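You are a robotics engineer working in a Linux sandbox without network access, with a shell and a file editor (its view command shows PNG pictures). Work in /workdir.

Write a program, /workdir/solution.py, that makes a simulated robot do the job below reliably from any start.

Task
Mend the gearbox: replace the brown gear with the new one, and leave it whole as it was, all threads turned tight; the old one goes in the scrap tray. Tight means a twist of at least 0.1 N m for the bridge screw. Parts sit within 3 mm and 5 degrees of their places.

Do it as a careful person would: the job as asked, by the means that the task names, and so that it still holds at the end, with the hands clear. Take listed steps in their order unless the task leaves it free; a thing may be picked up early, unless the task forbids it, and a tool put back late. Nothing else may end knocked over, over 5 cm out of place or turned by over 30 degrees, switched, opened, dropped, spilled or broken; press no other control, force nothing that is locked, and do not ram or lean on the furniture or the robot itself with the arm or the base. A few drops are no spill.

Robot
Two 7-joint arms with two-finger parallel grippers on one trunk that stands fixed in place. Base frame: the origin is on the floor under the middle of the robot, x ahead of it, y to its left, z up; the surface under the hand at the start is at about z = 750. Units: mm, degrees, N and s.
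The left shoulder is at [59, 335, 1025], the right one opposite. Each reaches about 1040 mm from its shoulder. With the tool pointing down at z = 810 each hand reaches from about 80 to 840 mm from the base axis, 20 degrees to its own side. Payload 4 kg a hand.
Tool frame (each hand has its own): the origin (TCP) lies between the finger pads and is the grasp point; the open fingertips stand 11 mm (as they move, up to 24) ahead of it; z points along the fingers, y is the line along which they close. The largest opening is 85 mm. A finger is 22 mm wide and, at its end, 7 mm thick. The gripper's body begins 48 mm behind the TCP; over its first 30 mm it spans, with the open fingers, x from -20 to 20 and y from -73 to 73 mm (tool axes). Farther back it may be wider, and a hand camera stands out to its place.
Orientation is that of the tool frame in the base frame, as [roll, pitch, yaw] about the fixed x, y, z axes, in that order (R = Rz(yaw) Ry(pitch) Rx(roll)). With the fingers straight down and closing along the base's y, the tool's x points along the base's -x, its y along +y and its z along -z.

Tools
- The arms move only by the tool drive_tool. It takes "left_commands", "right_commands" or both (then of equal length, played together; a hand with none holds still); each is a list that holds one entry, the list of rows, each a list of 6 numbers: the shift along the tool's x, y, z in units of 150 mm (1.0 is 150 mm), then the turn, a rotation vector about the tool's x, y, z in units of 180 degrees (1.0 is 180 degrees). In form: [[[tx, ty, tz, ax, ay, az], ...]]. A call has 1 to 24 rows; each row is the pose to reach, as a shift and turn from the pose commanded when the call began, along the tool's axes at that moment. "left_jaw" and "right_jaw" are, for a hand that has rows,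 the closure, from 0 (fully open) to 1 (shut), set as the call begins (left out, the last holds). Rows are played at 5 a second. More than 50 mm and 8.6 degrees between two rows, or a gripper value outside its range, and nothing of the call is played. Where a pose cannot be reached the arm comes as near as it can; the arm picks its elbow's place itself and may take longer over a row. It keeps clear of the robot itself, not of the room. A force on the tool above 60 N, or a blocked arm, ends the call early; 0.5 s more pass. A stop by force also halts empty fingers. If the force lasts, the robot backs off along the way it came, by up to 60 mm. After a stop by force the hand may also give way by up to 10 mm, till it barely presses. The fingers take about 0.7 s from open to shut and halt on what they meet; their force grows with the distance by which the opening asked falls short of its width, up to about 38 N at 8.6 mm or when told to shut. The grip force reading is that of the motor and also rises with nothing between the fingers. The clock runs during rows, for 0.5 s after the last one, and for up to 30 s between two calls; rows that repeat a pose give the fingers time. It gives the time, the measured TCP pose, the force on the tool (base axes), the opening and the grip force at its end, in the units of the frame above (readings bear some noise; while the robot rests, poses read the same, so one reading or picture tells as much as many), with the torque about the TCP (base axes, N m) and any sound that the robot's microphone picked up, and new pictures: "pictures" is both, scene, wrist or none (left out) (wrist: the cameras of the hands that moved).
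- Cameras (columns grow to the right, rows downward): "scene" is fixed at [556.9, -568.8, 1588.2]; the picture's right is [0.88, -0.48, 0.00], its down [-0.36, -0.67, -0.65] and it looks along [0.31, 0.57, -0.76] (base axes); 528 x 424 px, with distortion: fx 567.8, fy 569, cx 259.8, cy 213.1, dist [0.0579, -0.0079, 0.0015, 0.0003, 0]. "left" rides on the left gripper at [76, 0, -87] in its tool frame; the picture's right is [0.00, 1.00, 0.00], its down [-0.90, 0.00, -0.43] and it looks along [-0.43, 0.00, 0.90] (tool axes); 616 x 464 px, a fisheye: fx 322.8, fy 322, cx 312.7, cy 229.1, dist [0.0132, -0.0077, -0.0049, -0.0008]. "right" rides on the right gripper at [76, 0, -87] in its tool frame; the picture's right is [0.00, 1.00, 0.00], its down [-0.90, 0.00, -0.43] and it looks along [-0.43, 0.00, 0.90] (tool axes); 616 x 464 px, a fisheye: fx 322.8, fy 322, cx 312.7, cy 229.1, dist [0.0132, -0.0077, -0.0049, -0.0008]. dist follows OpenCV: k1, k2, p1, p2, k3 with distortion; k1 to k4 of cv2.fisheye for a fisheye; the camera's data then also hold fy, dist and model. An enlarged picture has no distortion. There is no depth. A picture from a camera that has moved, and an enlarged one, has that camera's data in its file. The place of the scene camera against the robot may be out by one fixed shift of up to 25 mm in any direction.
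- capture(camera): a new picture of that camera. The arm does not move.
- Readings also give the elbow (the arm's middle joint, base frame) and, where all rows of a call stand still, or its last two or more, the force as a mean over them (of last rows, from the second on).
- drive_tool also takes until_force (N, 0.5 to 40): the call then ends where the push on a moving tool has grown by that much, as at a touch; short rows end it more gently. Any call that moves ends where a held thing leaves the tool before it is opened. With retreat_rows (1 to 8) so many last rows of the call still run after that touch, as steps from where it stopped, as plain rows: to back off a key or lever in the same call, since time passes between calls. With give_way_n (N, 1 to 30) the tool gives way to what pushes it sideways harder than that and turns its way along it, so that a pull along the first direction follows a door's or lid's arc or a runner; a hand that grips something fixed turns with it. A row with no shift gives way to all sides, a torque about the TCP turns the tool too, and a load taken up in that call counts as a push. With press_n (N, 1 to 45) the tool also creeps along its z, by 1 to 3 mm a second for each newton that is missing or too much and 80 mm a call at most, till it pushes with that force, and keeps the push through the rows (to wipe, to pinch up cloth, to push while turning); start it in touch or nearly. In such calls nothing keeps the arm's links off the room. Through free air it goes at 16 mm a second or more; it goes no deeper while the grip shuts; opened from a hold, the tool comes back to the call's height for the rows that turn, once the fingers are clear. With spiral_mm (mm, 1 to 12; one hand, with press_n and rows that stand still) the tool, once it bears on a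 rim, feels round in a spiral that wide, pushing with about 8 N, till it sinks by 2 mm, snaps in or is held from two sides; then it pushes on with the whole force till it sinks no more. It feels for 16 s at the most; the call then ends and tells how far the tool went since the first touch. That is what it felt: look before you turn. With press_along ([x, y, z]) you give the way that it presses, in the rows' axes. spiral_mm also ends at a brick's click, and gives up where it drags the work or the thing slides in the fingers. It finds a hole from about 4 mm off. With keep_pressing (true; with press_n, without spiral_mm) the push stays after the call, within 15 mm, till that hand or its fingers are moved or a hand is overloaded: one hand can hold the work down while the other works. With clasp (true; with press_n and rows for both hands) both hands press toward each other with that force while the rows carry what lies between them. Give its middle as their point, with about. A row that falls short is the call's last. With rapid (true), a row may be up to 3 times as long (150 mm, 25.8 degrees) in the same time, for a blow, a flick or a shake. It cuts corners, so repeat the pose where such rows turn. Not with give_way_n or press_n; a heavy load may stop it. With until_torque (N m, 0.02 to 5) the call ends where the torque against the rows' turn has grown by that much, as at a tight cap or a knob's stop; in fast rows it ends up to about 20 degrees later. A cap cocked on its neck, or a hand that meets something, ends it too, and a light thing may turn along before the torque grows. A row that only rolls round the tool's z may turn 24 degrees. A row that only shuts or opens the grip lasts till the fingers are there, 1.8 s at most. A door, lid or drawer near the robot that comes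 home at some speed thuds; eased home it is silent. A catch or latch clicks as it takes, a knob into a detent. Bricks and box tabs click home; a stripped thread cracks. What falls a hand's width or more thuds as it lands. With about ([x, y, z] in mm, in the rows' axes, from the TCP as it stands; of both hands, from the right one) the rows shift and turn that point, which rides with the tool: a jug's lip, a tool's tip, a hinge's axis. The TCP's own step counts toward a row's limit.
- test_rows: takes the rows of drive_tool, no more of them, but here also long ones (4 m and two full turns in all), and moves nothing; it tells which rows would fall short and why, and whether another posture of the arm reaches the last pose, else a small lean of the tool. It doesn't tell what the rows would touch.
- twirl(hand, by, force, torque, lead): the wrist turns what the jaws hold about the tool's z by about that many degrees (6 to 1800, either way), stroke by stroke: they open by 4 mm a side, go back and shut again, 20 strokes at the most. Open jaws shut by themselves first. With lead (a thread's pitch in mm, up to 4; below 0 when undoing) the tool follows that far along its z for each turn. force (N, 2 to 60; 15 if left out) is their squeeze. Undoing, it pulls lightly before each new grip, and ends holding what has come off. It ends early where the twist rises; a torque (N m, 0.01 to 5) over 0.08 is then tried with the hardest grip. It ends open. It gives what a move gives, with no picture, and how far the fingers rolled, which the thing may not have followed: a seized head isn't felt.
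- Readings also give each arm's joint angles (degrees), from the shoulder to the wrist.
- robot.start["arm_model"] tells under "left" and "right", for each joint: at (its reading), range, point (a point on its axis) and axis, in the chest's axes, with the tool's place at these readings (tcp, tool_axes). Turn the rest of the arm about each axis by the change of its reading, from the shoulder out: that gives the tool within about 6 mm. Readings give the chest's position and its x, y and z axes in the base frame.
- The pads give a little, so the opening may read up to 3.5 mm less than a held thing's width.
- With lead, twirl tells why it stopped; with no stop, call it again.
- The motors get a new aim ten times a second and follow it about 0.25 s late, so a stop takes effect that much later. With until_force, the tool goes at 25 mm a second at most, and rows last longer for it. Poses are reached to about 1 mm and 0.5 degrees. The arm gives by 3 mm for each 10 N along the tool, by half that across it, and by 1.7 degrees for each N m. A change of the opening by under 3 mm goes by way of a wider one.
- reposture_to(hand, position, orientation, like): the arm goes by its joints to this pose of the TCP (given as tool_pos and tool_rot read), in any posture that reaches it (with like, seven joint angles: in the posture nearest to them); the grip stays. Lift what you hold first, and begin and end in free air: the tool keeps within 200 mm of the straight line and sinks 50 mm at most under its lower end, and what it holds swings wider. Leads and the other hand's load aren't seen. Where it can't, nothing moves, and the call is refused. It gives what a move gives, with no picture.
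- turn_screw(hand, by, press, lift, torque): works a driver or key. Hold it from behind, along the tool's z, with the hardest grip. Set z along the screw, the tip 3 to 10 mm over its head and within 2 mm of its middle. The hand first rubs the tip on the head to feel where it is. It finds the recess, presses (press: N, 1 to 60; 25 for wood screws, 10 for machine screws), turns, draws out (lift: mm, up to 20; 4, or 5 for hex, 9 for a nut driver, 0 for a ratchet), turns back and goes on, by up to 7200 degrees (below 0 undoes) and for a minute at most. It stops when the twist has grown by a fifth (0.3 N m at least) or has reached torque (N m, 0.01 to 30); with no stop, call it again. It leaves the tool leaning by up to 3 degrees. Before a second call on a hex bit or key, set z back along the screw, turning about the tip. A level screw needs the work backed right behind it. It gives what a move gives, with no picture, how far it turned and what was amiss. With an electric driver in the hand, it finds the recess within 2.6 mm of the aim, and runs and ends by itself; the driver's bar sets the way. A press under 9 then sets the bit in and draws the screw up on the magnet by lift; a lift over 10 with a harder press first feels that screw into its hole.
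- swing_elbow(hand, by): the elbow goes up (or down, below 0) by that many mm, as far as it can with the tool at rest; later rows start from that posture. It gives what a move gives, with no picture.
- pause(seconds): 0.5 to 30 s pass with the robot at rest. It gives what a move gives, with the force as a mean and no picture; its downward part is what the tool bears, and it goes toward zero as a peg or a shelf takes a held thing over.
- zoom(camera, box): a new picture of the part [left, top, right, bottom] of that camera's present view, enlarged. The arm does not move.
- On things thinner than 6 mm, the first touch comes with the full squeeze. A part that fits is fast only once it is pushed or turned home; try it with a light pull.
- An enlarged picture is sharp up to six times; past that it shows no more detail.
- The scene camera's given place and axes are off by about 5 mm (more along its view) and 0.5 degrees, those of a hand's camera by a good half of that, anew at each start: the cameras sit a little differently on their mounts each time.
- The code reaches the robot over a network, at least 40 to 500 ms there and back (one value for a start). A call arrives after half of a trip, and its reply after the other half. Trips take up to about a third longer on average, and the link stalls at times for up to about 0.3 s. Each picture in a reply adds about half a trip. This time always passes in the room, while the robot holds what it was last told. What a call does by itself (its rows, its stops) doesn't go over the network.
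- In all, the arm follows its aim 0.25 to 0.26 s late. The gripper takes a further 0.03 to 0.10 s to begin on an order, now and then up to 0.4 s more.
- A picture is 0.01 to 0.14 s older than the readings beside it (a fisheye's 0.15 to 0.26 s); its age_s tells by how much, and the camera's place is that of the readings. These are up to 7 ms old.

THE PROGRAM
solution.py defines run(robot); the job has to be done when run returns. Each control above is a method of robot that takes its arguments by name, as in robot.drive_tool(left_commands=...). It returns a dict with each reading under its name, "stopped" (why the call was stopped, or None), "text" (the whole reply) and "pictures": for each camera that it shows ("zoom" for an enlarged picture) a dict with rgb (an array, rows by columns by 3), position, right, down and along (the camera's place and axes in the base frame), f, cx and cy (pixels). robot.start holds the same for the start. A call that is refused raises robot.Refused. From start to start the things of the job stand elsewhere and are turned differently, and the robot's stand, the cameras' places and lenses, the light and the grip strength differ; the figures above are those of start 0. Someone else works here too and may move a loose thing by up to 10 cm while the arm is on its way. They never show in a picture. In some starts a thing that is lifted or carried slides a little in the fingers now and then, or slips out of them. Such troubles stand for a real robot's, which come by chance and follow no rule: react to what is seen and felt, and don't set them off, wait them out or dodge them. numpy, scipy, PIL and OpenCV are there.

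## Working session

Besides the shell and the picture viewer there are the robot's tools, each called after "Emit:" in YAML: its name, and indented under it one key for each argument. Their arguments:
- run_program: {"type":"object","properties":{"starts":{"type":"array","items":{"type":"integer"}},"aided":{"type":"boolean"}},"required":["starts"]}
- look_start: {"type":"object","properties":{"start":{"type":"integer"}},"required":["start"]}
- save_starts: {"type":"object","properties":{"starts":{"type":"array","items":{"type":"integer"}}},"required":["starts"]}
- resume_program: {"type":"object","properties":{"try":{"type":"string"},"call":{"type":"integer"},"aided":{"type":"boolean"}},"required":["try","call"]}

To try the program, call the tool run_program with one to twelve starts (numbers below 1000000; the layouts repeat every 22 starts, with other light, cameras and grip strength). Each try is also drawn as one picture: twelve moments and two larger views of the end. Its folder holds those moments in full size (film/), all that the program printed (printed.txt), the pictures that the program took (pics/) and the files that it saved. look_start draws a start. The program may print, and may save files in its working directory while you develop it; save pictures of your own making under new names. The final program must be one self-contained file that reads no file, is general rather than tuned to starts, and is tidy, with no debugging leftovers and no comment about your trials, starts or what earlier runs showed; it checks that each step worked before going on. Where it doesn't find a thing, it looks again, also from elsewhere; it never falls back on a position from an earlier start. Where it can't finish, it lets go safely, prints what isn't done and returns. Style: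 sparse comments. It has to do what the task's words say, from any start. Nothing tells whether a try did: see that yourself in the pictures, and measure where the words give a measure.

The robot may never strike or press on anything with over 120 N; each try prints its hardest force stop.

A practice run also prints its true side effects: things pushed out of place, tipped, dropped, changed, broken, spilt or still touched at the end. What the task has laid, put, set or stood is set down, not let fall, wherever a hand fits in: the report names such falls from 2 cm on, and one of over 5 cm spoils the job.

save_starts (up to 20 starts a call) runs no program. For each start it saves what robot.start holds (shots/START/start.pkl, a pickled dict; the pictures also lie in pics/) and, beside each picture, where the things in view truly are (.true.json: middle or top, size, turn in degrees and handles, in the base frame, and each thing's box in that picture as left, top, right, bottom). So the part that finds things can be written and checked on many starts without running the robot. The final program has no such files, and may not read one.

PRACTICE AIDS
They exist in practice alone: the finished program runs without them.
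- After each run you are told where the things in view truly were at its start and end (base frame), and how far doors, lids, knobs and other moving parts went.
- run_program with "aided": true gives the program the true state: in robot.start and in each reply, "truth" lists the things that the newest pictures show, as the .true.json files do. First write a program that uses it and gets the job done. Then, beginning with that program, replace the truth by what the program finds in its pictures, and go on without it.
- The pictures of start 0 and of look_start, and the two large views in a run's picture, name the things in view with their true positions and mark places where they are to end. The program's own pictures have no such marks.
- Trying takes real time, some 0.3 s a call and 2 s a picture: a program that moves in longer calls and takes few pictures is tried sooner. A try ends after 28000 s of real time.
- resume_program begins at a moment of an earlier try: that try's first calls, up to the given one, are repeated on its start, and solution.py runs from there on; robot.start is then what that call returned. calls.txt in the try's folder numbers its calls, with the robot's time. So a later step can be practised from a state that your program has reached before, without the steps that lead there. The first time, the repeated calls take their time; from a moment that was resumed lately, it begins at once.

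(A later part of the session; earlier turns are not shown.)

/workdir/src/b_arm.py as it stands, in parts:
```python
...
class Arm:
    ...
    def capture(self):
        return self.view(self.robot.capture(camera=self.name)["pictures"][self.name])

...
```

```bash
cd /workdir && for s in 9 4; do echo == $s; grep -E "^TR|^Q|fit (BIT|HEAD|DRIVER)" runs/021_start$s/log.txt | sed -E "s/'//g; s/ +/ /g; s/yaw [^ ]* tilt \[[^]]*\]//; s/\( frame, 803.0, -90.0, 0\)/ok/; s/screw, 844.0,//g" | cut -c1-170; done; grep -E "^ #|^Q" runs/021_start20/log.txt | tail -n 7 | cut -c1-200;  grep -E "fit (BIT|HEAD)" runs/021_start3/log.txt
```

```text
== 9
 fit DRIVER [621.87 -94.26 770.18]  moved [-0.11 -3.9 -0.82] 0.35 in tool [-10.59 3.87 166.66]
 fit DRIVER [620.96 -17. 770.94]  moved [ 1.64 -2.59 -0.06] 0.06 in tool [-10.84 -73.39 165.65]
 fit DRIVER [621.84 -94.44 768.92]  moved [-0.03 -0.18 -1.26] 0.56 in tool [17.63 2.09 72.93]
 fit DRIVER [621.8 -94.08 769.62]  moved [-0.04 0.36 0.7 ] 0.42 in tool [-10.88 3.69 167.14]
Q [ 4.6 15.6 -38. 133. -11.1 -40.5 16.5]
 fit BIT [609.43 149.67 996.28]  moved [ 0.36 -0.45 0.01] 0.56 in tool [ 1.64 0.3 14.38]
 fit HEAD [696.74 148.99 848.17]  moved [ 1.27 -0.97 0. ] 0.84 in tool [-137.85 3. 56.24]
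Q [ 34.1 50.3 -16.8 84.9 -88.6 -83.2 47.6]
TR touch z -1.0 psi 55 F [-1.3 1.6 0.3] T [0.01 0.05 0.02] 27.1 [(  -90.0, 0), (  -90.0, 0), (driver, 953.0, -155.0, 87), ok]
TR press z -0.9 psi 55 F [-2.2 1.4 5.4] T [0.35 0.15 0.05] 27.1 [(  -90.0, 0), (  -90.0, 0), (driver, 953.0, -152.0, 87), ok]
TR sweep z -1.2 psi 46 F [-1.4 1.8 7.7] T [0.3 0.11 0.01] 27.1 [(  -90.0, 0), (  -90.0, 0), (driver, 953.0, -154.0, 86), ok]
TR sweep z -1.1 psi 35 F [-1.2 1.2 7. ] T [ 0.22 -0.14 -0.02] 27.1 [(  -90.0, 0), (  -90.0, 0), (driver, 953.0, -170.0, 87), ok]
TR sweep z -1.1 psi 25 F [-2.8 1.5 7.4] T [0.18 0.1 0.02] 27.1 [(  -90.0, 0), (  -90.0, 0), (driver, 953.0, -175.0, 87), ok]
TR sweep z -1.5 psi 15 F [-2.8 1.3 7.2] T [0.13 0.12 0.02] 27.1 [(  -90.0, 0), (  -90.0, 0), (driver, 953.0, 175.0, 87), ok]
TR sweep z -2.5 psi 5 F [-0.4 0.6 7.2] T [ 0.01 -0.05 0.02] 27.1 [(  -89.0, 0), (  -90.0, 0), (driver, 952.0, 169.0, 86), ok]
TR sweep z -2.3 psi -5 F [-1.6 -0.1 7.7] T [-0.11 -0.16 0.14] 27.1 [(  -96.0, 0), (  -90.0, 0), (driver, 952.0, 161.0, 87), ok]
TR sweep z -2.5 psi -14 F [-1.3 0.6 6.5] T [-0.02 0.08 0.21] 27.1 [(  -106.0, 0), (  -90.0, 0), (driver, 952.0, 150.0, 87), ok]
TR sweep z -2.7 psi -24 F [-2. 0. 8.3] T [0. 0.29 0.25] 27.1 [(  -115.0, 0), (  -90.0, 0), (driver, 952.0, 144.0, 87), ok]
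TR sweep z -2.5 psi -35 F [-1.8 1.2 8.2] T [-0.16 -0.12 0.45] 27.1 [(  -124.0, 0), (  -90.0, 0), (driver, 952.0, 141.0, 87), ok]
TR sweep z -2.9 psi -44 F [-0.5 -0.3 7.4] T [-0.02 0.11 0.37] 27.6 [(  -128.0, 0), (  -90.0, 0), (driver, 952.0, 140.0, 87), ok]
TR STOP z -3.0 psi -47 F [-0.1 -0.1 0.2] T [-0.01 0.03 0.05] 28.1 [(  -128.0, 0), (  -90.0, 0), (driver, 952.0, 137.0, 88), ok]
Q [-27.8 51.8 -27.8 93.7 100.8 -49.3 -41. ]
TR back z -3.1 psi -44 F [-0.1 -0.4 1. ] T [-0.12 -0.12 0.03] 28.1 [(  -128.0, 0), (  -90.0, 0), (driver, 952.0, 140.0, 88), ok]
TR lift z -0.9 psi -44 F [ 0.8 0.9 -0.7] T [ 0.05 0.03 -0.06] 28.1 [(  -128.0, 0), (  -90.0, 0), (driver, 954.0, 139.0, 88), ok]
TR lift z 0.8 psi -44 F [ 0.6 -0.4 -0.3] T [0. 0. 0.01] 28.1 [(  -128.0, 0), (  -90.0, 0), (driver, 956.0, 141.0, 88), ok]
TR lift z 2.8 psi -44 F [-0.2 0.1 -1.3] T [ 0. -0.03 0.04] 28.1 [(  -128.0, 0), (  -90.0, 0), (driver, 958.0, 141.0, 88), ok]
TR lift z 4.5 psi -44 F [ 0.1 0.6 -1.2] T [ 0. 0.01 -0.02] 28.1 [(  -128.0, 0), (  -90.0, 0), (driver, 960.0, 141.0, 88), ok]
TR up z 30.3 psi -44 F [ 0.9 0.4 -1.8] T [0.03 0. 0. ] 28.1 [(  -128.0, 0), (  -90.0, 0), (driver, 985.0, 141.0, 88), ok]
 fit BIT [613.11 7.62 995.39]  moved [-0.06 -0.01 0. ] 0.45 in tool [ 1.62 0.28 14.33]
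 fit HEAD [696.31 4.54 848.17]  moved [ 0.14 -1.42 0. ] 0.84 in tool [-141.33 4.27 55.12]
Q [ 48.9 53.7 -6.2 72.9 -94.4 -75.5 56.2]
TR touch z -1.9 psi 55 F [-0.1 0.7 -0.1] T [0.09 0.02 0.01] 28.1 [(  -128.0, 0), (  -90.0, 0), (driver, 954.0, -140.0, 88), ok]
TR press z -2.2 psi 55 F [-2.5 1.7 6.6] T [0.33 0.15 0.07] 28.1 [(  -128.0, 0), (  -90.0, 0), (driver, 953.0, -149.0, 88), ok]
TR sweep z -2.3 psi 46 F [0.3 3.2 5.5] T [ 0.31 -0.08 0.03] 28.1 [(  -128.0, 0), (  -90.0, 0), (driver, 953.0, -157.0, 87), ok]
TR sweep z -2.3 psi 35 F [1. 2. 6.1] T [ 0.17 -0.21 0.02] 28.1 [(  -128.0, 0), (  -90.0, 0), (driver, 953.0, -169.0, 88), ok]
TR sweep z -2.5 psi 25 F [0.4 0.4 5.7] T [ 0.02 -0.11 0.04] 28.1 [(  -128.0, 0), (  -90.0, 0), (driver, 953.0, 174.0, 88), ok]
TR sweep z -2.8 psi 15 F [0.4 0.7 6.4] T [-0.06 -0.14 -0.06] 28.1 [(  -128.0, 0), (  -90.0, 0), (driver, 953.0, 167.0, 87), ok]
TR sweep z -3.5 psi 5 F [ 0.4 -1.5 5.4] T [-0.2 -0.12 -0.03] 28.1 [(  -128.0, 0), (  -90.0, 0), (driver, 952.0, 156.0, 87), ok]
TR sweep z -3.4 psi -5 F [-1.1 -0.6 6.7] T [-0.32 -0.01 0.06] 28.1 [(  -128.0, 0), (  -97.0, 0), (driver, 952.0, 149.0, 88), ok]
TR sweep z -3.2 psi -15 F [-3.9 -3. 7. ] T [-0.38 0.22 0.18] 28.1 [(  -128.0, 0), (  -106.0, 0), (driver, 952.0, 142.0, 87), ok]
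TR sweep z -3.6 psi -25 F [-1.6 -1.9 6.7] T [-0.34 0.19 0.25] 28.1 [(  -128.0, 0), (  -115.0, 0), (driver, 952.0, 160.0, 87), ok]
TR sweep z -3.9 psi -34 F [ 0.8 -1.3 7.2] T [-0.23 -0.02 0.38] 28.1 [(  -128.0, 0), (  -122.0, 0), (driver, 952.0, 160.0, 87), ok]
TR sweep z -4.0 psi -44 F [1.8 0.3 8.5] T [-0.07 -0.13 0.39] 27.2 [(  -128.0, 0), (  -122.0, 0), (driver, 952.0, 148.0, 86), ok]
TR sweep z -4.2 psi -54 F [-0.1 0.9 6.8] T [-0.01 -0.02 0.45] 27.2 [(  -128.0, 0), (  -126.0, 0), (driver, 952.0, 135.0, 86), ok]
Q [ -9.7 58.4 -23.2 73.5 112.9 -58. -56.8]
TR back z -4.2 psi -52 F [ 1.7 -0.6 7.8] T [-0.16 -0.19 0.02] 27.2 [(  -128.0, 0), (  -126.0, 0), (driver, 952.0, 128.0, 86), ok]
TR lift z -4.2 psi -52 F [1.6 0.2 4.9] T [-0.11 -0.21 0.04] 27.2 [(  -128.0, 0), (  -126.0, 0), (driver, 952.0, 128.0, 86), ok]
TR lift z -4.1 psi -52 F [ 2.3 -0.2 3.3] T [ 0.04 -0.17 0.06] 27.2 [(  -128.0, 0), (  -126.0, 0), (driver, 952.0, 134.0, 87), ok]
TR lift z -4.0 psi -52 F [ 1.7 0.3 -0.2] T [ 0.07 -0.39 0.13] 27.2 [(  -128.0, 0), (  -126.0, 0), (driver, 952.0, 124.0, 86), ok]
TR lift z -2.6 psi -52 F [-0.5 0. -0.3] T [ 0. -0.02 0.02] 27.2 [(  -128.0, 0), (  -126.0, 0), (driver, 954.0, 127.0, 86), ok]
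TR up z 22.0 psi -52 F [-0.1 0. -0.6] T [ 0.01 0.02 -0.01] 27.2 [(  -128.0, 0), (  -126.0, 0), (driver, 978.0, 127.0, 86), ok]
== 4
 fit DRIVER [ 522.03 -243.8 770.7 ]  moved [-0.62 -4.15 -0.3 ] 0.4 in tool [ -9.02 3.93 166.97]
 fit DRIVER [ 521.17 -166.43 770.82]  moved [ 1.17 -2.73 -0.18] 0.06 in tool [ -9.99 -73.44 166.27]
 fit DRIVER [ 521.59 -244.37 768.88]  moved [-0.44 -0.56 -1.82] 0.55 in tool [14.43 -1.92 73.03]
 fit DRIVER [ 521.75 -243.88 770.03]  moved [0.17 0.48 1.15] 0.39 in tool [ -9.56 4.01 167.46]
Q [ 20.6 15.5 -35.7 133.2 -9.5 -41. 14.9]
 fit BIT [511.54 1.57 995.92]  moved [-0.26 0.49 0.01] 0.53 in tool [ 1.75 0.43 13.79]
 fit HEAD [595.47 0.11 848.57]  moved [-0.76 0.06 0. ] 0.88 in tool [-140.41 0.46 55.55]
Q [ 52.6 46.9 -13.5 90.8 -91.5 -81.8 44. ]
TR touch z -1.4 psi 55 F [ 0. -0.1 0.8] T [ 0.04 0.05 -0.02] 27.0 [(  -90.0, 0), (  -90.0, 0), (driver, 953.0, -145.0, 87), ok]
TR press z -1.5 psi 55 F [-1.2 1. 6.7] T [0.12 0.15 0.05] 27.0 [(  -90.0, 0), (  -90.0, 0), (driver, 953.0, -145.0, 87), ok]
TR sweep z -1.3 psi 45 F [-0.7 1.8 6.1] T [0.32 0. 0.06] 27.0 [(  -90.0, 0), (  -90.0, 0), (driver, 953.0, -158.0, 87), ok]
TR sweep z -1.3 psi 35 F [-1.2 2.4 5.6] T [ 0.14 -0.22 -0.1 ] 27.0 [(  -90.0, 0), (  -90.0, 0), (driver, 953.0, -163.0, 87), ok]
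TR sweep z -2.3 psi 25 F [-1.1 2.6 8.3] T [0.3 0.15 0.11] 27.0 [(  -89.0, 0), (  -90.0, 0), (driver, 952.0, 175.0, 87), ok]
TR sweep z -2.3 psi 15 F [2.1 1.6 3.6] T [ 0.26 -0.03 0.24] 27.0 [(  -96.0, 0), (  -90.0, 0), (driver, 952.0, 168.0, 87), ok]
TR sweep z -2.2 psi 6 F [-0.3 3.1 8.2] T [0.22 0.06 0.23] 26.5 [(  -106.0, 0), (  -90.0, 0), (driver, 952.0, 158.0, 87), ok]
TR sweep z -2.5 psi -4 F [-0.2 1.9 6.8] T [0.18 0.05 0.42] 26.5 [(  -116.0, 0), (  -90.0, 0), (driver, 952.0, 145.0, 87), ok]
TR sweep z -2.4 psi -14 F [0.7 1.6 7.4] T [-0.04 -0.07 0.43] 26.5 [(  -125.0, 0), (  -90.0, 0), (driver, 952.0, 136.0, 87), ok]
TR sweep z -2.4 psi -24 F [ 0.5 -0.7 8.2] T [-0.03 0.1 0.51] 26.9 [(  -135.0, 0), (  -90.0, 0), (driver, 952.0, 124.0, 87), ok]
TR sweep z -2.3 psi -34 F [0.7 0.8 6.6] T [-0.1 0.08 0.53] 26.9 [(  -145.0, 0), (  -90.0, 0), (driver, 952.0, 114.0, 88), ok]
TR sweep z -2.6 psi -43 F [0. 0.7 7.3] T [0.12 0.11 0.73] 26.9 [(  -154.0, 0), (  -90.0, 0), (driver, 952.0, 105.0, 87), ok]
TR sweep z -2.6 psi -54 F [1.5 2.2 7.3] T [0.12 0.08 0.74] 27.1 [(  -160.0, 0), (  -90.0, 0), (driver, 952.0, 94.0, 87), ok]
Q [ -8.4 50.1 -17.6 92.5 103.8 -61.9 -42.6]
TR back z -2.6 psi -52 F [1.8 1.1 8.7] T [ 0.1 0.09 -0.16] 27.1 [(  -160.0, 0), (  -90.0, 0), (driver, 952.0, 90.0, 87), ok]
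TR lift z -2.6 psi -52 F [-0.4 -0.8 4.4] T [-0.17 -0.2 0.06] 27.1 [(  -160.0, 0), (  -90.0, 0), (driver, 952.0, 88.0, 87), ok]
TR lift z -2.7 psi -52 F [ 2.7 -1.1 -1.4] T [-0.11 -0.33 0.07] 27.1 [(  -160.0, 0), ( screw, 845.0, -90.0, 0), (driver, 952.0, 89.0, 88), ok]
TR lift z -2.8 psi -52 F [ 1.8 1.1 -1.5] T [ 0.3 -0.09 -0.02] 27.1 [(  -159.0, 0), (  -90.0, 0), (driver, 952.0, 91.0, 87), ok]
TR lift z 0.5 psi -52 F [ 0. -0.1 0.1] T [-0.02 -0.01 0. ] 27.1 [(  -159.0, 0), (  -90.0, 0), (driver, 955.0, 99.0, 87), ok]
TR up z 24.8 psi -52 F [-0.5 1. -1.4] T [0. 0.02 0. ] 27.1 [(  -159.0, 0), (  -90.0, 0), (driver, 980.0, 99.0, 87), ok]
 fit BIT [ 510.29 -142.67 998.64]  moved [ 0.01 -0.2 0.01] 0.49 in tool [ 1.75 0.62 13.75]
 fit HEAD [ 595.08 -143.64 848.57]  moved [-0.61 0.3 0. ] 0.87 in tool [-139.69 -2.42 57.86]
Q [ 63.8 53.3 -5.3 72.8 -95.3 -74.2 55.4]
TR touch z -1.8 psi 55 F [0. 0.5 1.3] T [ 0.05 -0.02 0.05] 27.1 [(  -159.0, 0), (  -90.0, 0), (driver, 953.0, -148.0, 87), ok]
TR press z -1.8 psi 55 F [0. 1.1 6.2] T [ 0.13 -0.11 -0.01] 27.1 [(  -159.0, 0), (  -90.0, 0), (driver, 953.0, -150.0, 87), ok]
TR sweep z -1.8 psi 45 F [0.4 0.9 5.9] T [ 0.13 -0.16 0.02] 27.1 [(  -159.0, 0), (  -90.0, 0), (driver, 953.0, -158.0, 87), ok]
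TR sweep z -2.8 psi 35 F [0.4 0.4 5.6] T [ 0.04 -0.23 -0.02] 27.1 [(  -159.0, 0), (  -90.0, 0), (driver, 952.0, -173.0, 87), ok]
TR sweep z -2.9 psi 25 F [ 1.8 -0.4 6.1] T [ 0.04 -0.3 0.09] 27.1 [(  -159.0, 0), (  -91.0, 0), (driver, 952.0, -178.0, 87), ok]
TR sweep z -2.7 psi 15 F [0.6 1.5 5.9] T [ 0.1 -0.25 0.17] 27.1 [(  -159.0, 0), (  -101.0, 0), (driver, 952.0, 171.0, 87), ok]
TR sweep z -2.9 psi 6 F [2.4 0.1 7.5] T [-0.04 -0.33 0.3 ] 27.1 [(  -159.0, 0), (  -111.0, 0), (driver, 952.0, 166.0, 88), ok]
TR sweep z -2.8 psi -4 F [2.2 0.8 6.5] T [-0.01 -0.29 0.48] 27.1 [(  -159.0, 0), (  -121.0, 0), (driver, 952.0, 152.0, 88), ok]
TR sweep z -3.0 psi -14 F [2.5 1. 8.2] T [ 0. -0.32 0.53] 27.1 [(  -159.0, 0), (  -130.0, 0), (driver, 952.0, 146.0, 87), ok]
TR sweep z -2.8 psi -24 F [2. 1.6 7.3] T [-0.06 -0.25 0.64] 27.1 [(  -160.0, 0), (  -140.0, 0), (driver, 952.0, 133.0, 87), ok]
TR sweep z -2.8 psi -33 F [1.8 0.8 8. ] T [-0.06 -0.25 0.83] 27.1 [(  -160.0, 0), (  -149.0, 0), (driver, 952.0, 119.0, 88), ok]
TR sweep z -3.3 psi -43 F [2.6 1.3 8.1] T [ 0.07 -0.27 0.86] 27.7 [(  -160.0, 0), (  -156.0, 0), (driver, 952.0, 110.0, 88), ok]
TR sweep z -3.1 psi -54 F [2.1 1.9 7.8] T [ 0.18 -0.17 0.63] 27.7 [(  -160.0, 0), (  -157.0, 0), (driver, 952.0, 123.0, 89), ok]
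Q [ 3.9 58.6 -25.1 73.2 115. -57. -59.2]
TR back z -3.1 psi -52 F [3. 0.6 7.4] T [ 0.06 -0.36 0.04] 27.7 [(  -160.0, 0), (  -157.0, 0), (driver, 952.0, 103.0, 89), ok]
TR lift z -3.1 psi -52 F [3.3 1.2 5.7] T [ 0.11 -0.41 0.07] 27.7 [(  -160.0, 0), (  -157.0, 0), (driver, 952.0, 101.0, 89), ok]
TR lift z -3.0 psi -52 F [3.4 0.6 1.9] T [ 0.1 -0.5 0.13] 27.7 [(  -160.0, 0), (  -157.0, 0), (driver, 952.0, 101.0, 89), ok]
TR lift z -3.1 psi -52 F [4.7 1.4 0.2] T [ 0. -0.44 0.03] 27.7 [( screw, 845.0, -160.0, 0), ( screw, 845.0, -157.0, 0), (driver, 952.0, 110.0, 89), ok]
TR lift z -2.9 psi -52 F [ 2.4 0.7 -1. ] T [ 0.02 -0.41 0.09] 27.7 [( screw, 845.0, -160.0, 0), ( screw, 845.0, -157.0, 0), (driver, 952.0, 110.0, 88), ok]
TR up z 22.9 psi -52 F [-0.3 -0.2 -1.1] T [ 0. -0.01 -0.01] 27.7 [(  -160.0, 0), (  -157.0, 0), (driver, 978.0, 135.0, 89), ok]
 #17 33.8 r n1 [ 621.9 -292.3  811.3] e [ 0.42 -0.25 -1.77] [ 0.1  0.  -0.2] F [ 0.  -0.1  0. ] T [ 0.01 -0.03 -0.01] gap 41.2 0.0 q [47 68 49]  
 #18 36.4 r n10 [ 620.3 -291.2  783.5] e [-0.89  0.65  0.03] [ 0.   0.1 -0.2] F [ 0.2  0.2 -0.2] T [0.01 0.   0.03] gap 41.2 0.1 q [48 65 48] {'until_force': 5} 
 #19 37.8 r n3 [ 621.1 -291.6  784.5] e [-0.09  0.25  1.03] [ 0.  -0.1  0.2] F [ 1.7 -0.5  1.8] T [-0.01 -0.07  0.02] gap 27.2 20.9 q [48 65 48]  
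 #20 39.2 r n4 [ 619.8 -293.   814.4] e [-1.14 -0.94  0.76] [0.1 0.  0.3] F [ 0.2  0.3 -1.4] T [ 0.01 -0.04 -0.01] gap 27.2 20.3 q [46 68 50]  
 #21 40.9 r n5 [ 622.9 -289.9 1000.4] e [1.61 1.77 0.33] [0.1 0.1 0.2] F [-0.4 -0.5 -1.3] T [ 0.01 -0.02  0.04] gap 27.2 21.0 q [40 91 61]  
 #22 44.0 r n12 [ 617.9 -292.8 1090.7] e [-0.59 -0.48  0.57] [-0.2 -0.   0.1] F [ 0.8  0.7 -0.6] T [ 0.02 -0.03  0.01] gap 27.2 20.5 q [ 19  98 -10]  
Q [-22.8  14.7 -31.3 133.3  -8.6 -40.8  13.1]
    fit BIT [611.    48.84 996.21] yaw 85.82 tilt [ 0.6  -0.37] moved [ 0.53 -0.1   0.01] 0.74  in tool [ 1.28 -0.38 13.23]
    fit HEAD [695.68  49.97 848.53] yaw -0.02 tilt [0. 0.] moved [0. 0. 0.] 0.0  in tool [-141.13    0.35   55.37]
```

View /workdir/runs/021_start20/film.png

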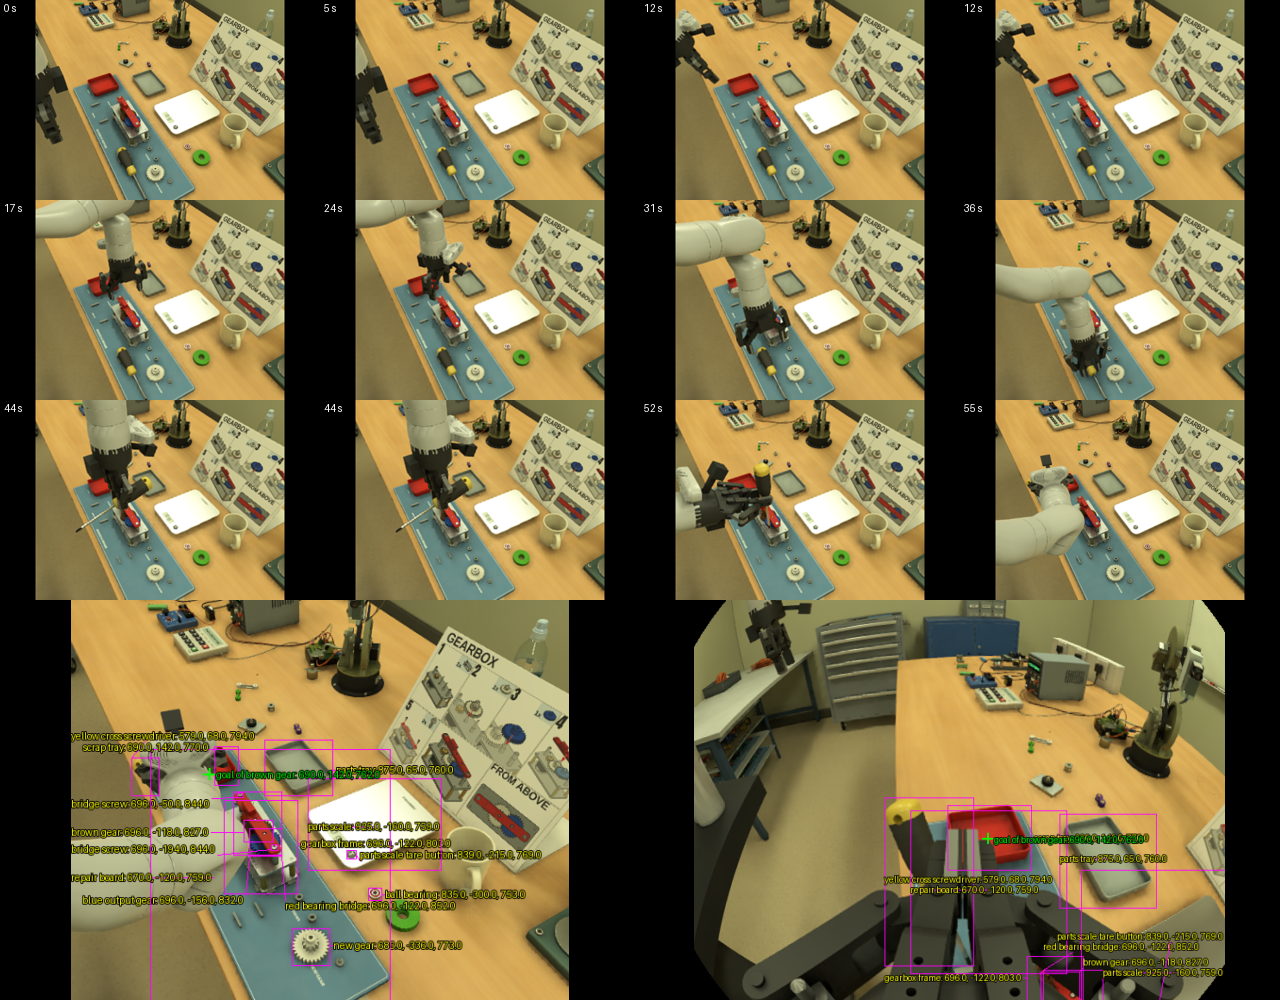

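```bash
cd /workdir && tail -n 4 runs/021_start20/calls.txt; cat runs/021_start20/printed.txt; cp solution.py /tmp/keep.py; cat > solution.py <<'E'
import numpy as np, cv2
from scipy.spatial.transform import Rotation as Ro
def run(robot):
    out=open('log.txt','w'); s=robot.start
    print(s['time_s'], s['right_tool_pos'], s['right_tool_rot'], s['right_finger_gap'], file=out)
    def shot(k):
        r=robot.capture(camera='right'); cv2.imwrite(f'w{k}.png', r['pictures']['right']['rgb'][:,:,::-1])
        print([(t['centre'],t['yaw'],t['tilt']) for t in r['truth'] if 'screwdriver' in t['name']], file=out)
    shot(0)
    R=Ro.from_euler('xyz', s['right_tool_rot'], degrees=True).as_matrix()
    for k in range(1,6):
        p=np.array([0,50,-20.]); by=np.array([0,0,12.])
        rows=[np.r_[R.T@p*f/150, R.T@by*f/180].tolist() for f in (0.5,1)]
        r=robot.drive_tool(right_commands=[rows]); R=Ro.from_euler('xyz', r['right_tool_rot'], degrees=True).as_matrix()
        print(r['time_s'], r['right_tool_pos'], r['right_finger_gap'], r['right_grip_force'], r['right_joint angles'], r['stopped'], file=out); shot(k)
    out.close()
E
```

```text
21 40.9 s drive_tool
22 44.0 s drive_tool
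23 51.7 s reposture_to
24 55.4 s drive_tool
Could not exp: the screwdriver slipped out of the fingers
ERR ZeroDivisionError('division by zero')
```

Emit:
resume_program:
  try: "runs/021_start20"
  call: 23
  aided: true

```text
start 20: the program ran to its end; ended at 58 s after 11 calls; force stops 0; side effects: drive driver is still touched; picture: runs/022_start20/film.png
truly, at the start (base frame, mm): new gear middle [686.0, -336.0, 773.0], turned 0.0 degrees; blue output gear middle [696.0, -156.0, 832.0], turned 3.0 degrees; red bearing bridge middle [696.0, -122.0, 852.0], turned -90.0 degrees; bridge screw middle [696.0, -50.0, 844.0], turned -90.0 degrees; bridge screw middle [696.0, -194.0, 844.0], turned -90.0 degrees; brown gear middle [696.0, -118.0, 827.0], turned 84.0 degrees; drive scrap top [690.0, 142.0, 762.0], turned -90.0 degrees; yellow cross screwdriver middle [622.0, -310.0, 773.0], turned -90.0 degrees; scrap tray middle [690.0, 142.0, 770.0], turned -90.0 degrees; gearbox frame middle [696.0, -122.0, 803.0], turned -90.0 degrees; repair board middle [670.0, -120.0, 759.0], turned -90.0 degrees
truly, at the end (base frame, mm): new gear middle [686.0, -336.0, 773.0], turned 0.0 degrees; blue output gear middle [696.0, -156.0, 832.0], turned 3.0 degrees; red bearing bridge middle [696.0, -122.0, 852.0], turned -90.0 degrees; bridge screw middle [696.0, -50.0, 844.0], turned -90.0 degrees; bridge screw middle [696.0, -194.0, 844.0], turned -90.0 degrees; brown gear middle [696.0, -118.0, 827.0], turned 84.0 degrees; drive scrap top [690.0, 142.0, 762.0], turned -90.0 degrees; yellow cross screwdriver middle [624.0, -31.0, 899.0], turned -115.0 degrees; gearbox frame middle [696.0, -122.0, 803.0], turned -90.0 degrees; repair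 board middle [670.0, -120.0, 759.0], turned -90.0 degrees; scrap tray middle [690.0, 142.0, 770.0], turned -90.0 degrees; parts scale tare button middle [839.0, -215.0, 769.0], slid to -0.0 (shut 0.0, open 2.0); parts tray middle [875.0, 65.0, 760.0], turned -90.0 degrees; parts scale middle [925.0, -160.0, 759.0], turned -90.0 degrees; ball bearing middle [835.0, -300.0, 753.0], turned -90.0 degrees; thumb nut middle [850.0, 260.0, 764.0], turned -63.0 degrees
truly, parts that move: parts scale tare button slides from 0 (shut) to 2 (open) mm: -0 at the start, -0 to -0 on the way, -0 at the end; tight bore of the green idler wheel slides from 0 (shut) to 5 (open) mm: 0 at the start, 0 to 0 on the way, 0 at the end
```

```bash
cd /workdir && cat runs/022_start20/log.txt; python - <<'E'
import cv2,numpy as np
ims=[cv2.imread(f'runs/022_start20/w{k}.png')[100:464,130:490] for k in range(6)]
cv2.imwrite('v/a.png',np.vstack([np.hstack(ims[:3]),np.hstack(ims[3:])]))
E
```

```text
51.7 [618.8, -292.1, 1089.8] [179.1, -74.0, 4.9] 26.8
[([629.0, -291.0, 1071.0], -170.0, 87)]
52.9 [618.5, -245.0, 1070.8] 26.8 21.0 [-27.8, 20.0, -35.2, 133.3, 9.2, -42.5, 7.0] None
[([629.0, -242.0, 1052.0], -163.0, 87)]
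54.0 [617.0, -192.1, 1049.8] 26.8 20.6 [-30.0, 27.2, -38.7, 131.2, 23.5, -43.3, 5.2] None
[([626.0, -187.0, 1030.0], -154.0, 87)]
55.2 [618.2, -142.8, 1029.9] 26.8 20.3 [-32.4, 35.7, -43.7, 125.8, 37.8, -39.0, 3.9] None
[([626.0, -136.0, 1011.0], -139.0, 87)]
56.4 [618.2, -92.0, 1010.6] 26.8 20.7 [-32.5, 44.8, -48.9, 118.5, 53.8, -32.3, -0.5] None
[([625.0, -84.0, 991.0], -124.0, 87)]
57.6 [618.6, -41.8, 990.4] 32.2 15.4 [-32.9, 57.6, -59.1, 108.8, 79.0, -20.2, -13.3] None
[([624.0, -31.0, 899.0], -115.0, 87)]
```

View /workdir/v/a.png

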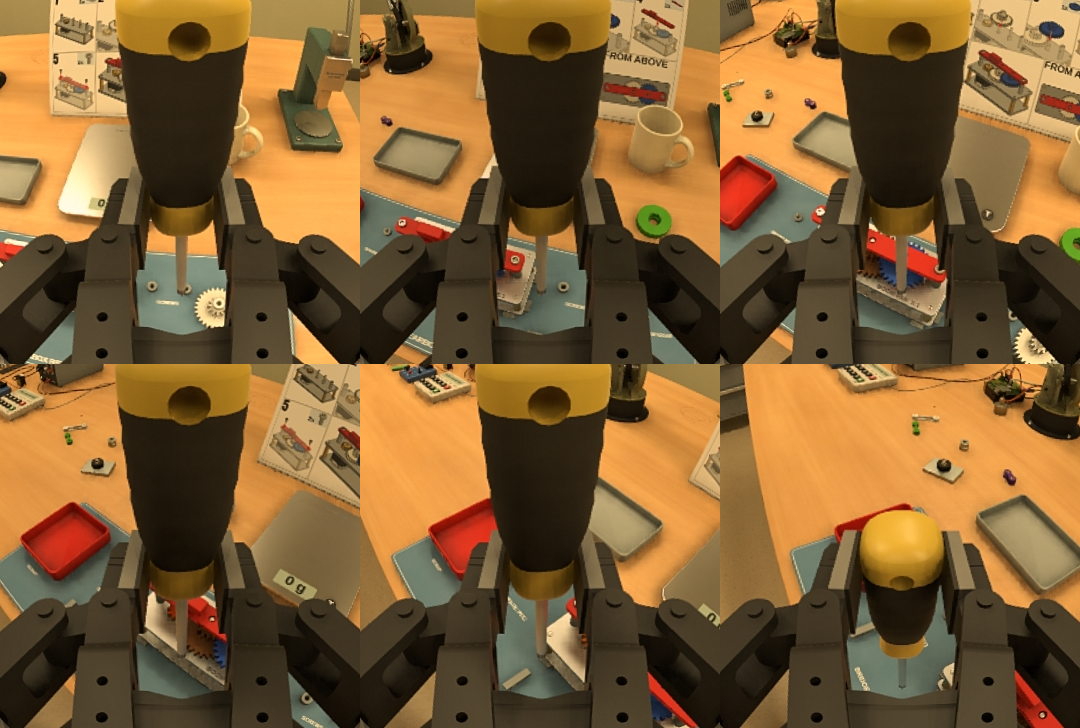

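```bash
cd /workdir && ls && wc -l src/*.py && cat build.sh && cat devhook.py && cat x5.py
```

```text
build.sh
dev.py
devhook.py
exp.py
geo.py
lib0.py
lib1.py
mont.py
pics
runs
shots
solution.py
src
src_014
start0
t1.py
t2.py
t3.py
t4.py
t5.py
t6.py
t7.py
t8.py
t9.py
tight.py
tools_ls.py
v
x1.py
x2.py
x3.py
x4.py
x5.py
   66 src/a_geom.py
  205 src/b_arm.py
  231 src/c_vision.py
  186 src/d_parts.py
  489 src/e_job.py
 1177 total
#!/bin/bash
# build.sh [extra files]: the sources, then the extras
cd /workdir
python - "$@" <<'P'
import sys,glob
s='\n\n'.join(open(f).read() for f in sorted(glob.glob('src/*.py')))
for f in sys.argv[1:]: s+='\n\n'+open(f).read()
open('solution.py','w').write(s)
P
python -c "import ast;ast.parse(open('/workdir/solution.py').read())"


import pickle as _pk, time as _tm
np.set_printoptions(precision=2, suppress=True, linewidth=220)
_STD = ('time_s', 'left_', 'right_', 'chest', 'right joints allow', 'left joints allow')
_LOG = []
_OUT = open('log.txt', 'w')
def note(*a): print(*a, file=_OUT, flush=True)
class Spy:
    def __init__(s, robot):
        s.r = robot; s.start = robot.start; s.Refused = robot.Refused; s.n = 0; s.last = robot.start; s.truth = {}
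        s.keep(robot.start)
    def keep(s, r):
        for t in r.get('truth') or []: s.truth[t['name']] = t
    def __getattr__(s, k):
        def call(**a):
            r = getattr(s.r, k)(**a); s.n += 1; s.keep(r)
            if 'time_s' in r: s.last = r
            s.fresh = r
            return r
        return call
_play, _view = Arm.play, Arm.view
def play(s, rows, gap=None, **k):
    ok = _play(s, rows, gap, **k); r = s.robot.last
    ex = [l[:160] for l in r['text'].split('\n') if not l.startswith(_STD)]
    note(f" #{s.robot.n} {r['time_s']:.1f} {s.name[0]} n{len(rows)}", s.tool.p.round(1), 'e', s.tool.p - s.aim.p, rotvec(s.tool.R @ s.aim.R.T).round(1), 'F', s.force, 'T', s.torque,
          'gap', s.gap, r[s.name + '_grip_force'], 'q', np.round(r[s.name + '_joint angles'][4:]).astype(int), k or '', ex or '')
    return ok
def view(s, picture):
    v = _view(s, picture)
    if picture is not s.lens:
        note(f" #{s.robot.n} picture {len(_LOG)} {s.name}")
        v.index = len(_LOG)
        _LOG.append(dict(pic=picture, p=s.tool.p, R=s.tool.R, hand=s.name, gap=s.gap, truth=s.robot.fresh.get('truth'), tag='', mount=s.mount.copy(), told=(v.told.p, v.told.R), tool=(v.tool.p, v.tool.R)))
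        _pk.dump(_LOG[-1], open(f'pic{v.index:03d}.pkl', 'wb'))
    return v
Arm.play, Arm.view = play, view
def show(p): return f"{p.p} yaw {p.yaw:.2f} tilt {swing(p.R[:,2])[:2]}"
def _trace(name, fmt):
    f = globals()[name]
    def g(*a, **k):
        r = f(*a, **k); note('   ', name, fmt(a, r)); return r
    globals()[name] = g
_fit = fit
def fit(views, shape, pose, *a, **k):
    r = _fit(views, shape, pose, *a, **k)
    for n in ('BRIDGE', 'FRAME', 'GEARBOX', 'DRIVER', 'BIT', 'HEAD'):
        if shape is globals()[n]: note('    fit', n, show(r[0]), 'moved', r[0].p - pose.p, round(r[1], 2), '' if r[2] is None else r[2], 'in tool', (views[0].tool.inv() @ r[0]).p)
    return r
_trace('locate_gear', lambda a, r: f"{a[1].name} {show(r[0])} {r[1]:.2f} in tool {(a[0][0].tool.inv() @ r[0]).p}")
_trace('gear_candidates', lambda a, r: r)
_trace('find_rests', lambda a, r: r)
_NAMES = {'NEW': NEW, 'OLD': OLD, 'BLUE': BLUE, 'BRIDGE': BRIDGE, 'DRIVER': DRIVER}
def _state(job):
    n = {v: k for k, v in _NAMES.items()}; P = lambda p: None if p is None else (p.p.tolist(), p.R.tolist())
    return dict(box=P(job.box), places={n[k]: P(v) for k, v in job.places.items()}, mounted=[n[g] for g in job.mounted], arm=job.arm.name,
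                arms={a.name: (P(a.box), a.mount.tolist(), P(a.aim), {k: np.asarray(v).tolist() for k, v in a.lens.items() if k != 'rgb'}, P(a.camera), a.shoulder.tolist(), np.array(a.offsets).tolist()) for a in (job.left, job.right)})
_steps = Job.steps
RESUME = None
def steps(job):
    out = []
    for i, (name, f) in enumerate(_steps(job)):
        def g(i=i, name=name, f=f):
            r = job.left.robot
            note(f'STEP {i} {name} after call {r.n}'); open(f'state{i}.txt', 'w').write(repr((i, r.n, _state(job))))
            t = r.last['time_s']; f(); print(f"{i}: {r.last['time_s'] - t:.0f}s", end='; ')
        out.append((name, g))
    if RESUME:
        i, n, s = RESUME; P = lambda p: None if p is None else Pose(*p)
        job.box = P(s['box']); job.places = {_NAMES[k]: P(v) for k, v in s['places'].items()}; job.mounted = [_NAMES[k] for k in s['mounted']]; job.arm = getattr(job, s['arm'])
        for a in (job.left, job.right):
            b, m, aim, lens, cam, sh, offs = s['arms'][a.name]; a.box = P(b); a.mount[:] = m; a.aim = P(aim); a.camera = P(cam); a.shoulder = np.array(sh); a.offsets = list(np.array(offs))
        job.left.robot.n = n; out = out[i:]
    return out
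Job.steps = steps
_run = run
def run(robot):
    spy = Spy(robot)
    if RESUME:
        spy.start = dict(robot.start); arms = RESUME[2]['arms']
        spy.start['pictures'] = {k: dict(v[3], rgb=np.zeros((464, 616, 3), np.uint8)) for k, v in arms.items()}
        spy.start['arm_model'] = {k: {'point': np.zeros((7, 3))} for k in arms}
    try:
        _run(spy)
    except Exception as e:
        import traceback; note(traceback.format_exc()); print('ERR', repr(e))
def _exp(job):
    job.find_gearbox(); job.pick_driver(); arm = job.arm; r = arm.robot
    arm.pitch(74); note('Q', arm.joints)
    def tr(tag):
        rep = r.capture(camera=arm.name); T = rep['truth']
        note('TR', tag, 'z %.1f' % ((arm.tool @ arm.held).p[2] - place.p[2]), 'psi %.0f' % ((arm.tool @ arm.held).yaw - out), 'F', arm.force, 'T', arm.torque, arm.gap, [(t['name'][-6:], t['centre'][2], t['yaw'], t['tilt']) for t in T if 'screw' in t['name'] or 'frame' in t['name']])
    for y in SCREWS:
        out = arm.outward(arm.box.at([0, y, 0]))
        place = job.over_screw(y, out + 55); note('Q', arm.joints)
        arm.carry(place.moved(UP * 4), step=8, rest=3); arm.zoom(place.at(UP * TIP), 40)
        arm.carry(place.moved(UP * -8), step=0.8, until_force=4); tr('touch')
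        press = dict(press_n=8, press_along=(arm.aim.R.T @ -UP).tolist())
        arm.play(np.zeros((3, 6)), **press); tr('press'); arm.zoom(place.at(UP * TIP), 40)
        for k in range(11):
            now = arm.aim @ arm.held
            ok = arm.carry(Pose.level(np.r_[place.p[:2], now.p[2]], now.yaw - 10), per_row=2.5, until_torque=0.4, **press); tr('sweep' if ok else 'STOP')
            if not ok: break
        note('Q', arm.joints)
        now = arm.aim @ arm.held
        arm.carry(now.moved(0, UP * 3)); tr('back')
        for k in range(4):
            arm.carry((arm.aim @ arm.held).moved(UP * 2), rest=3); tr('lift')
        arm.carry((arm.aim @ arm.held).moved(UP * 25), rest=2); tr('up')
    job.set_down(DRIVER, job.places[DRIVER], arm.held)
    arm.park()
Job.steps = lambda job: [('exp', lambda: _exp(job))]
Job.recover = lambda job: 1 / 0
```

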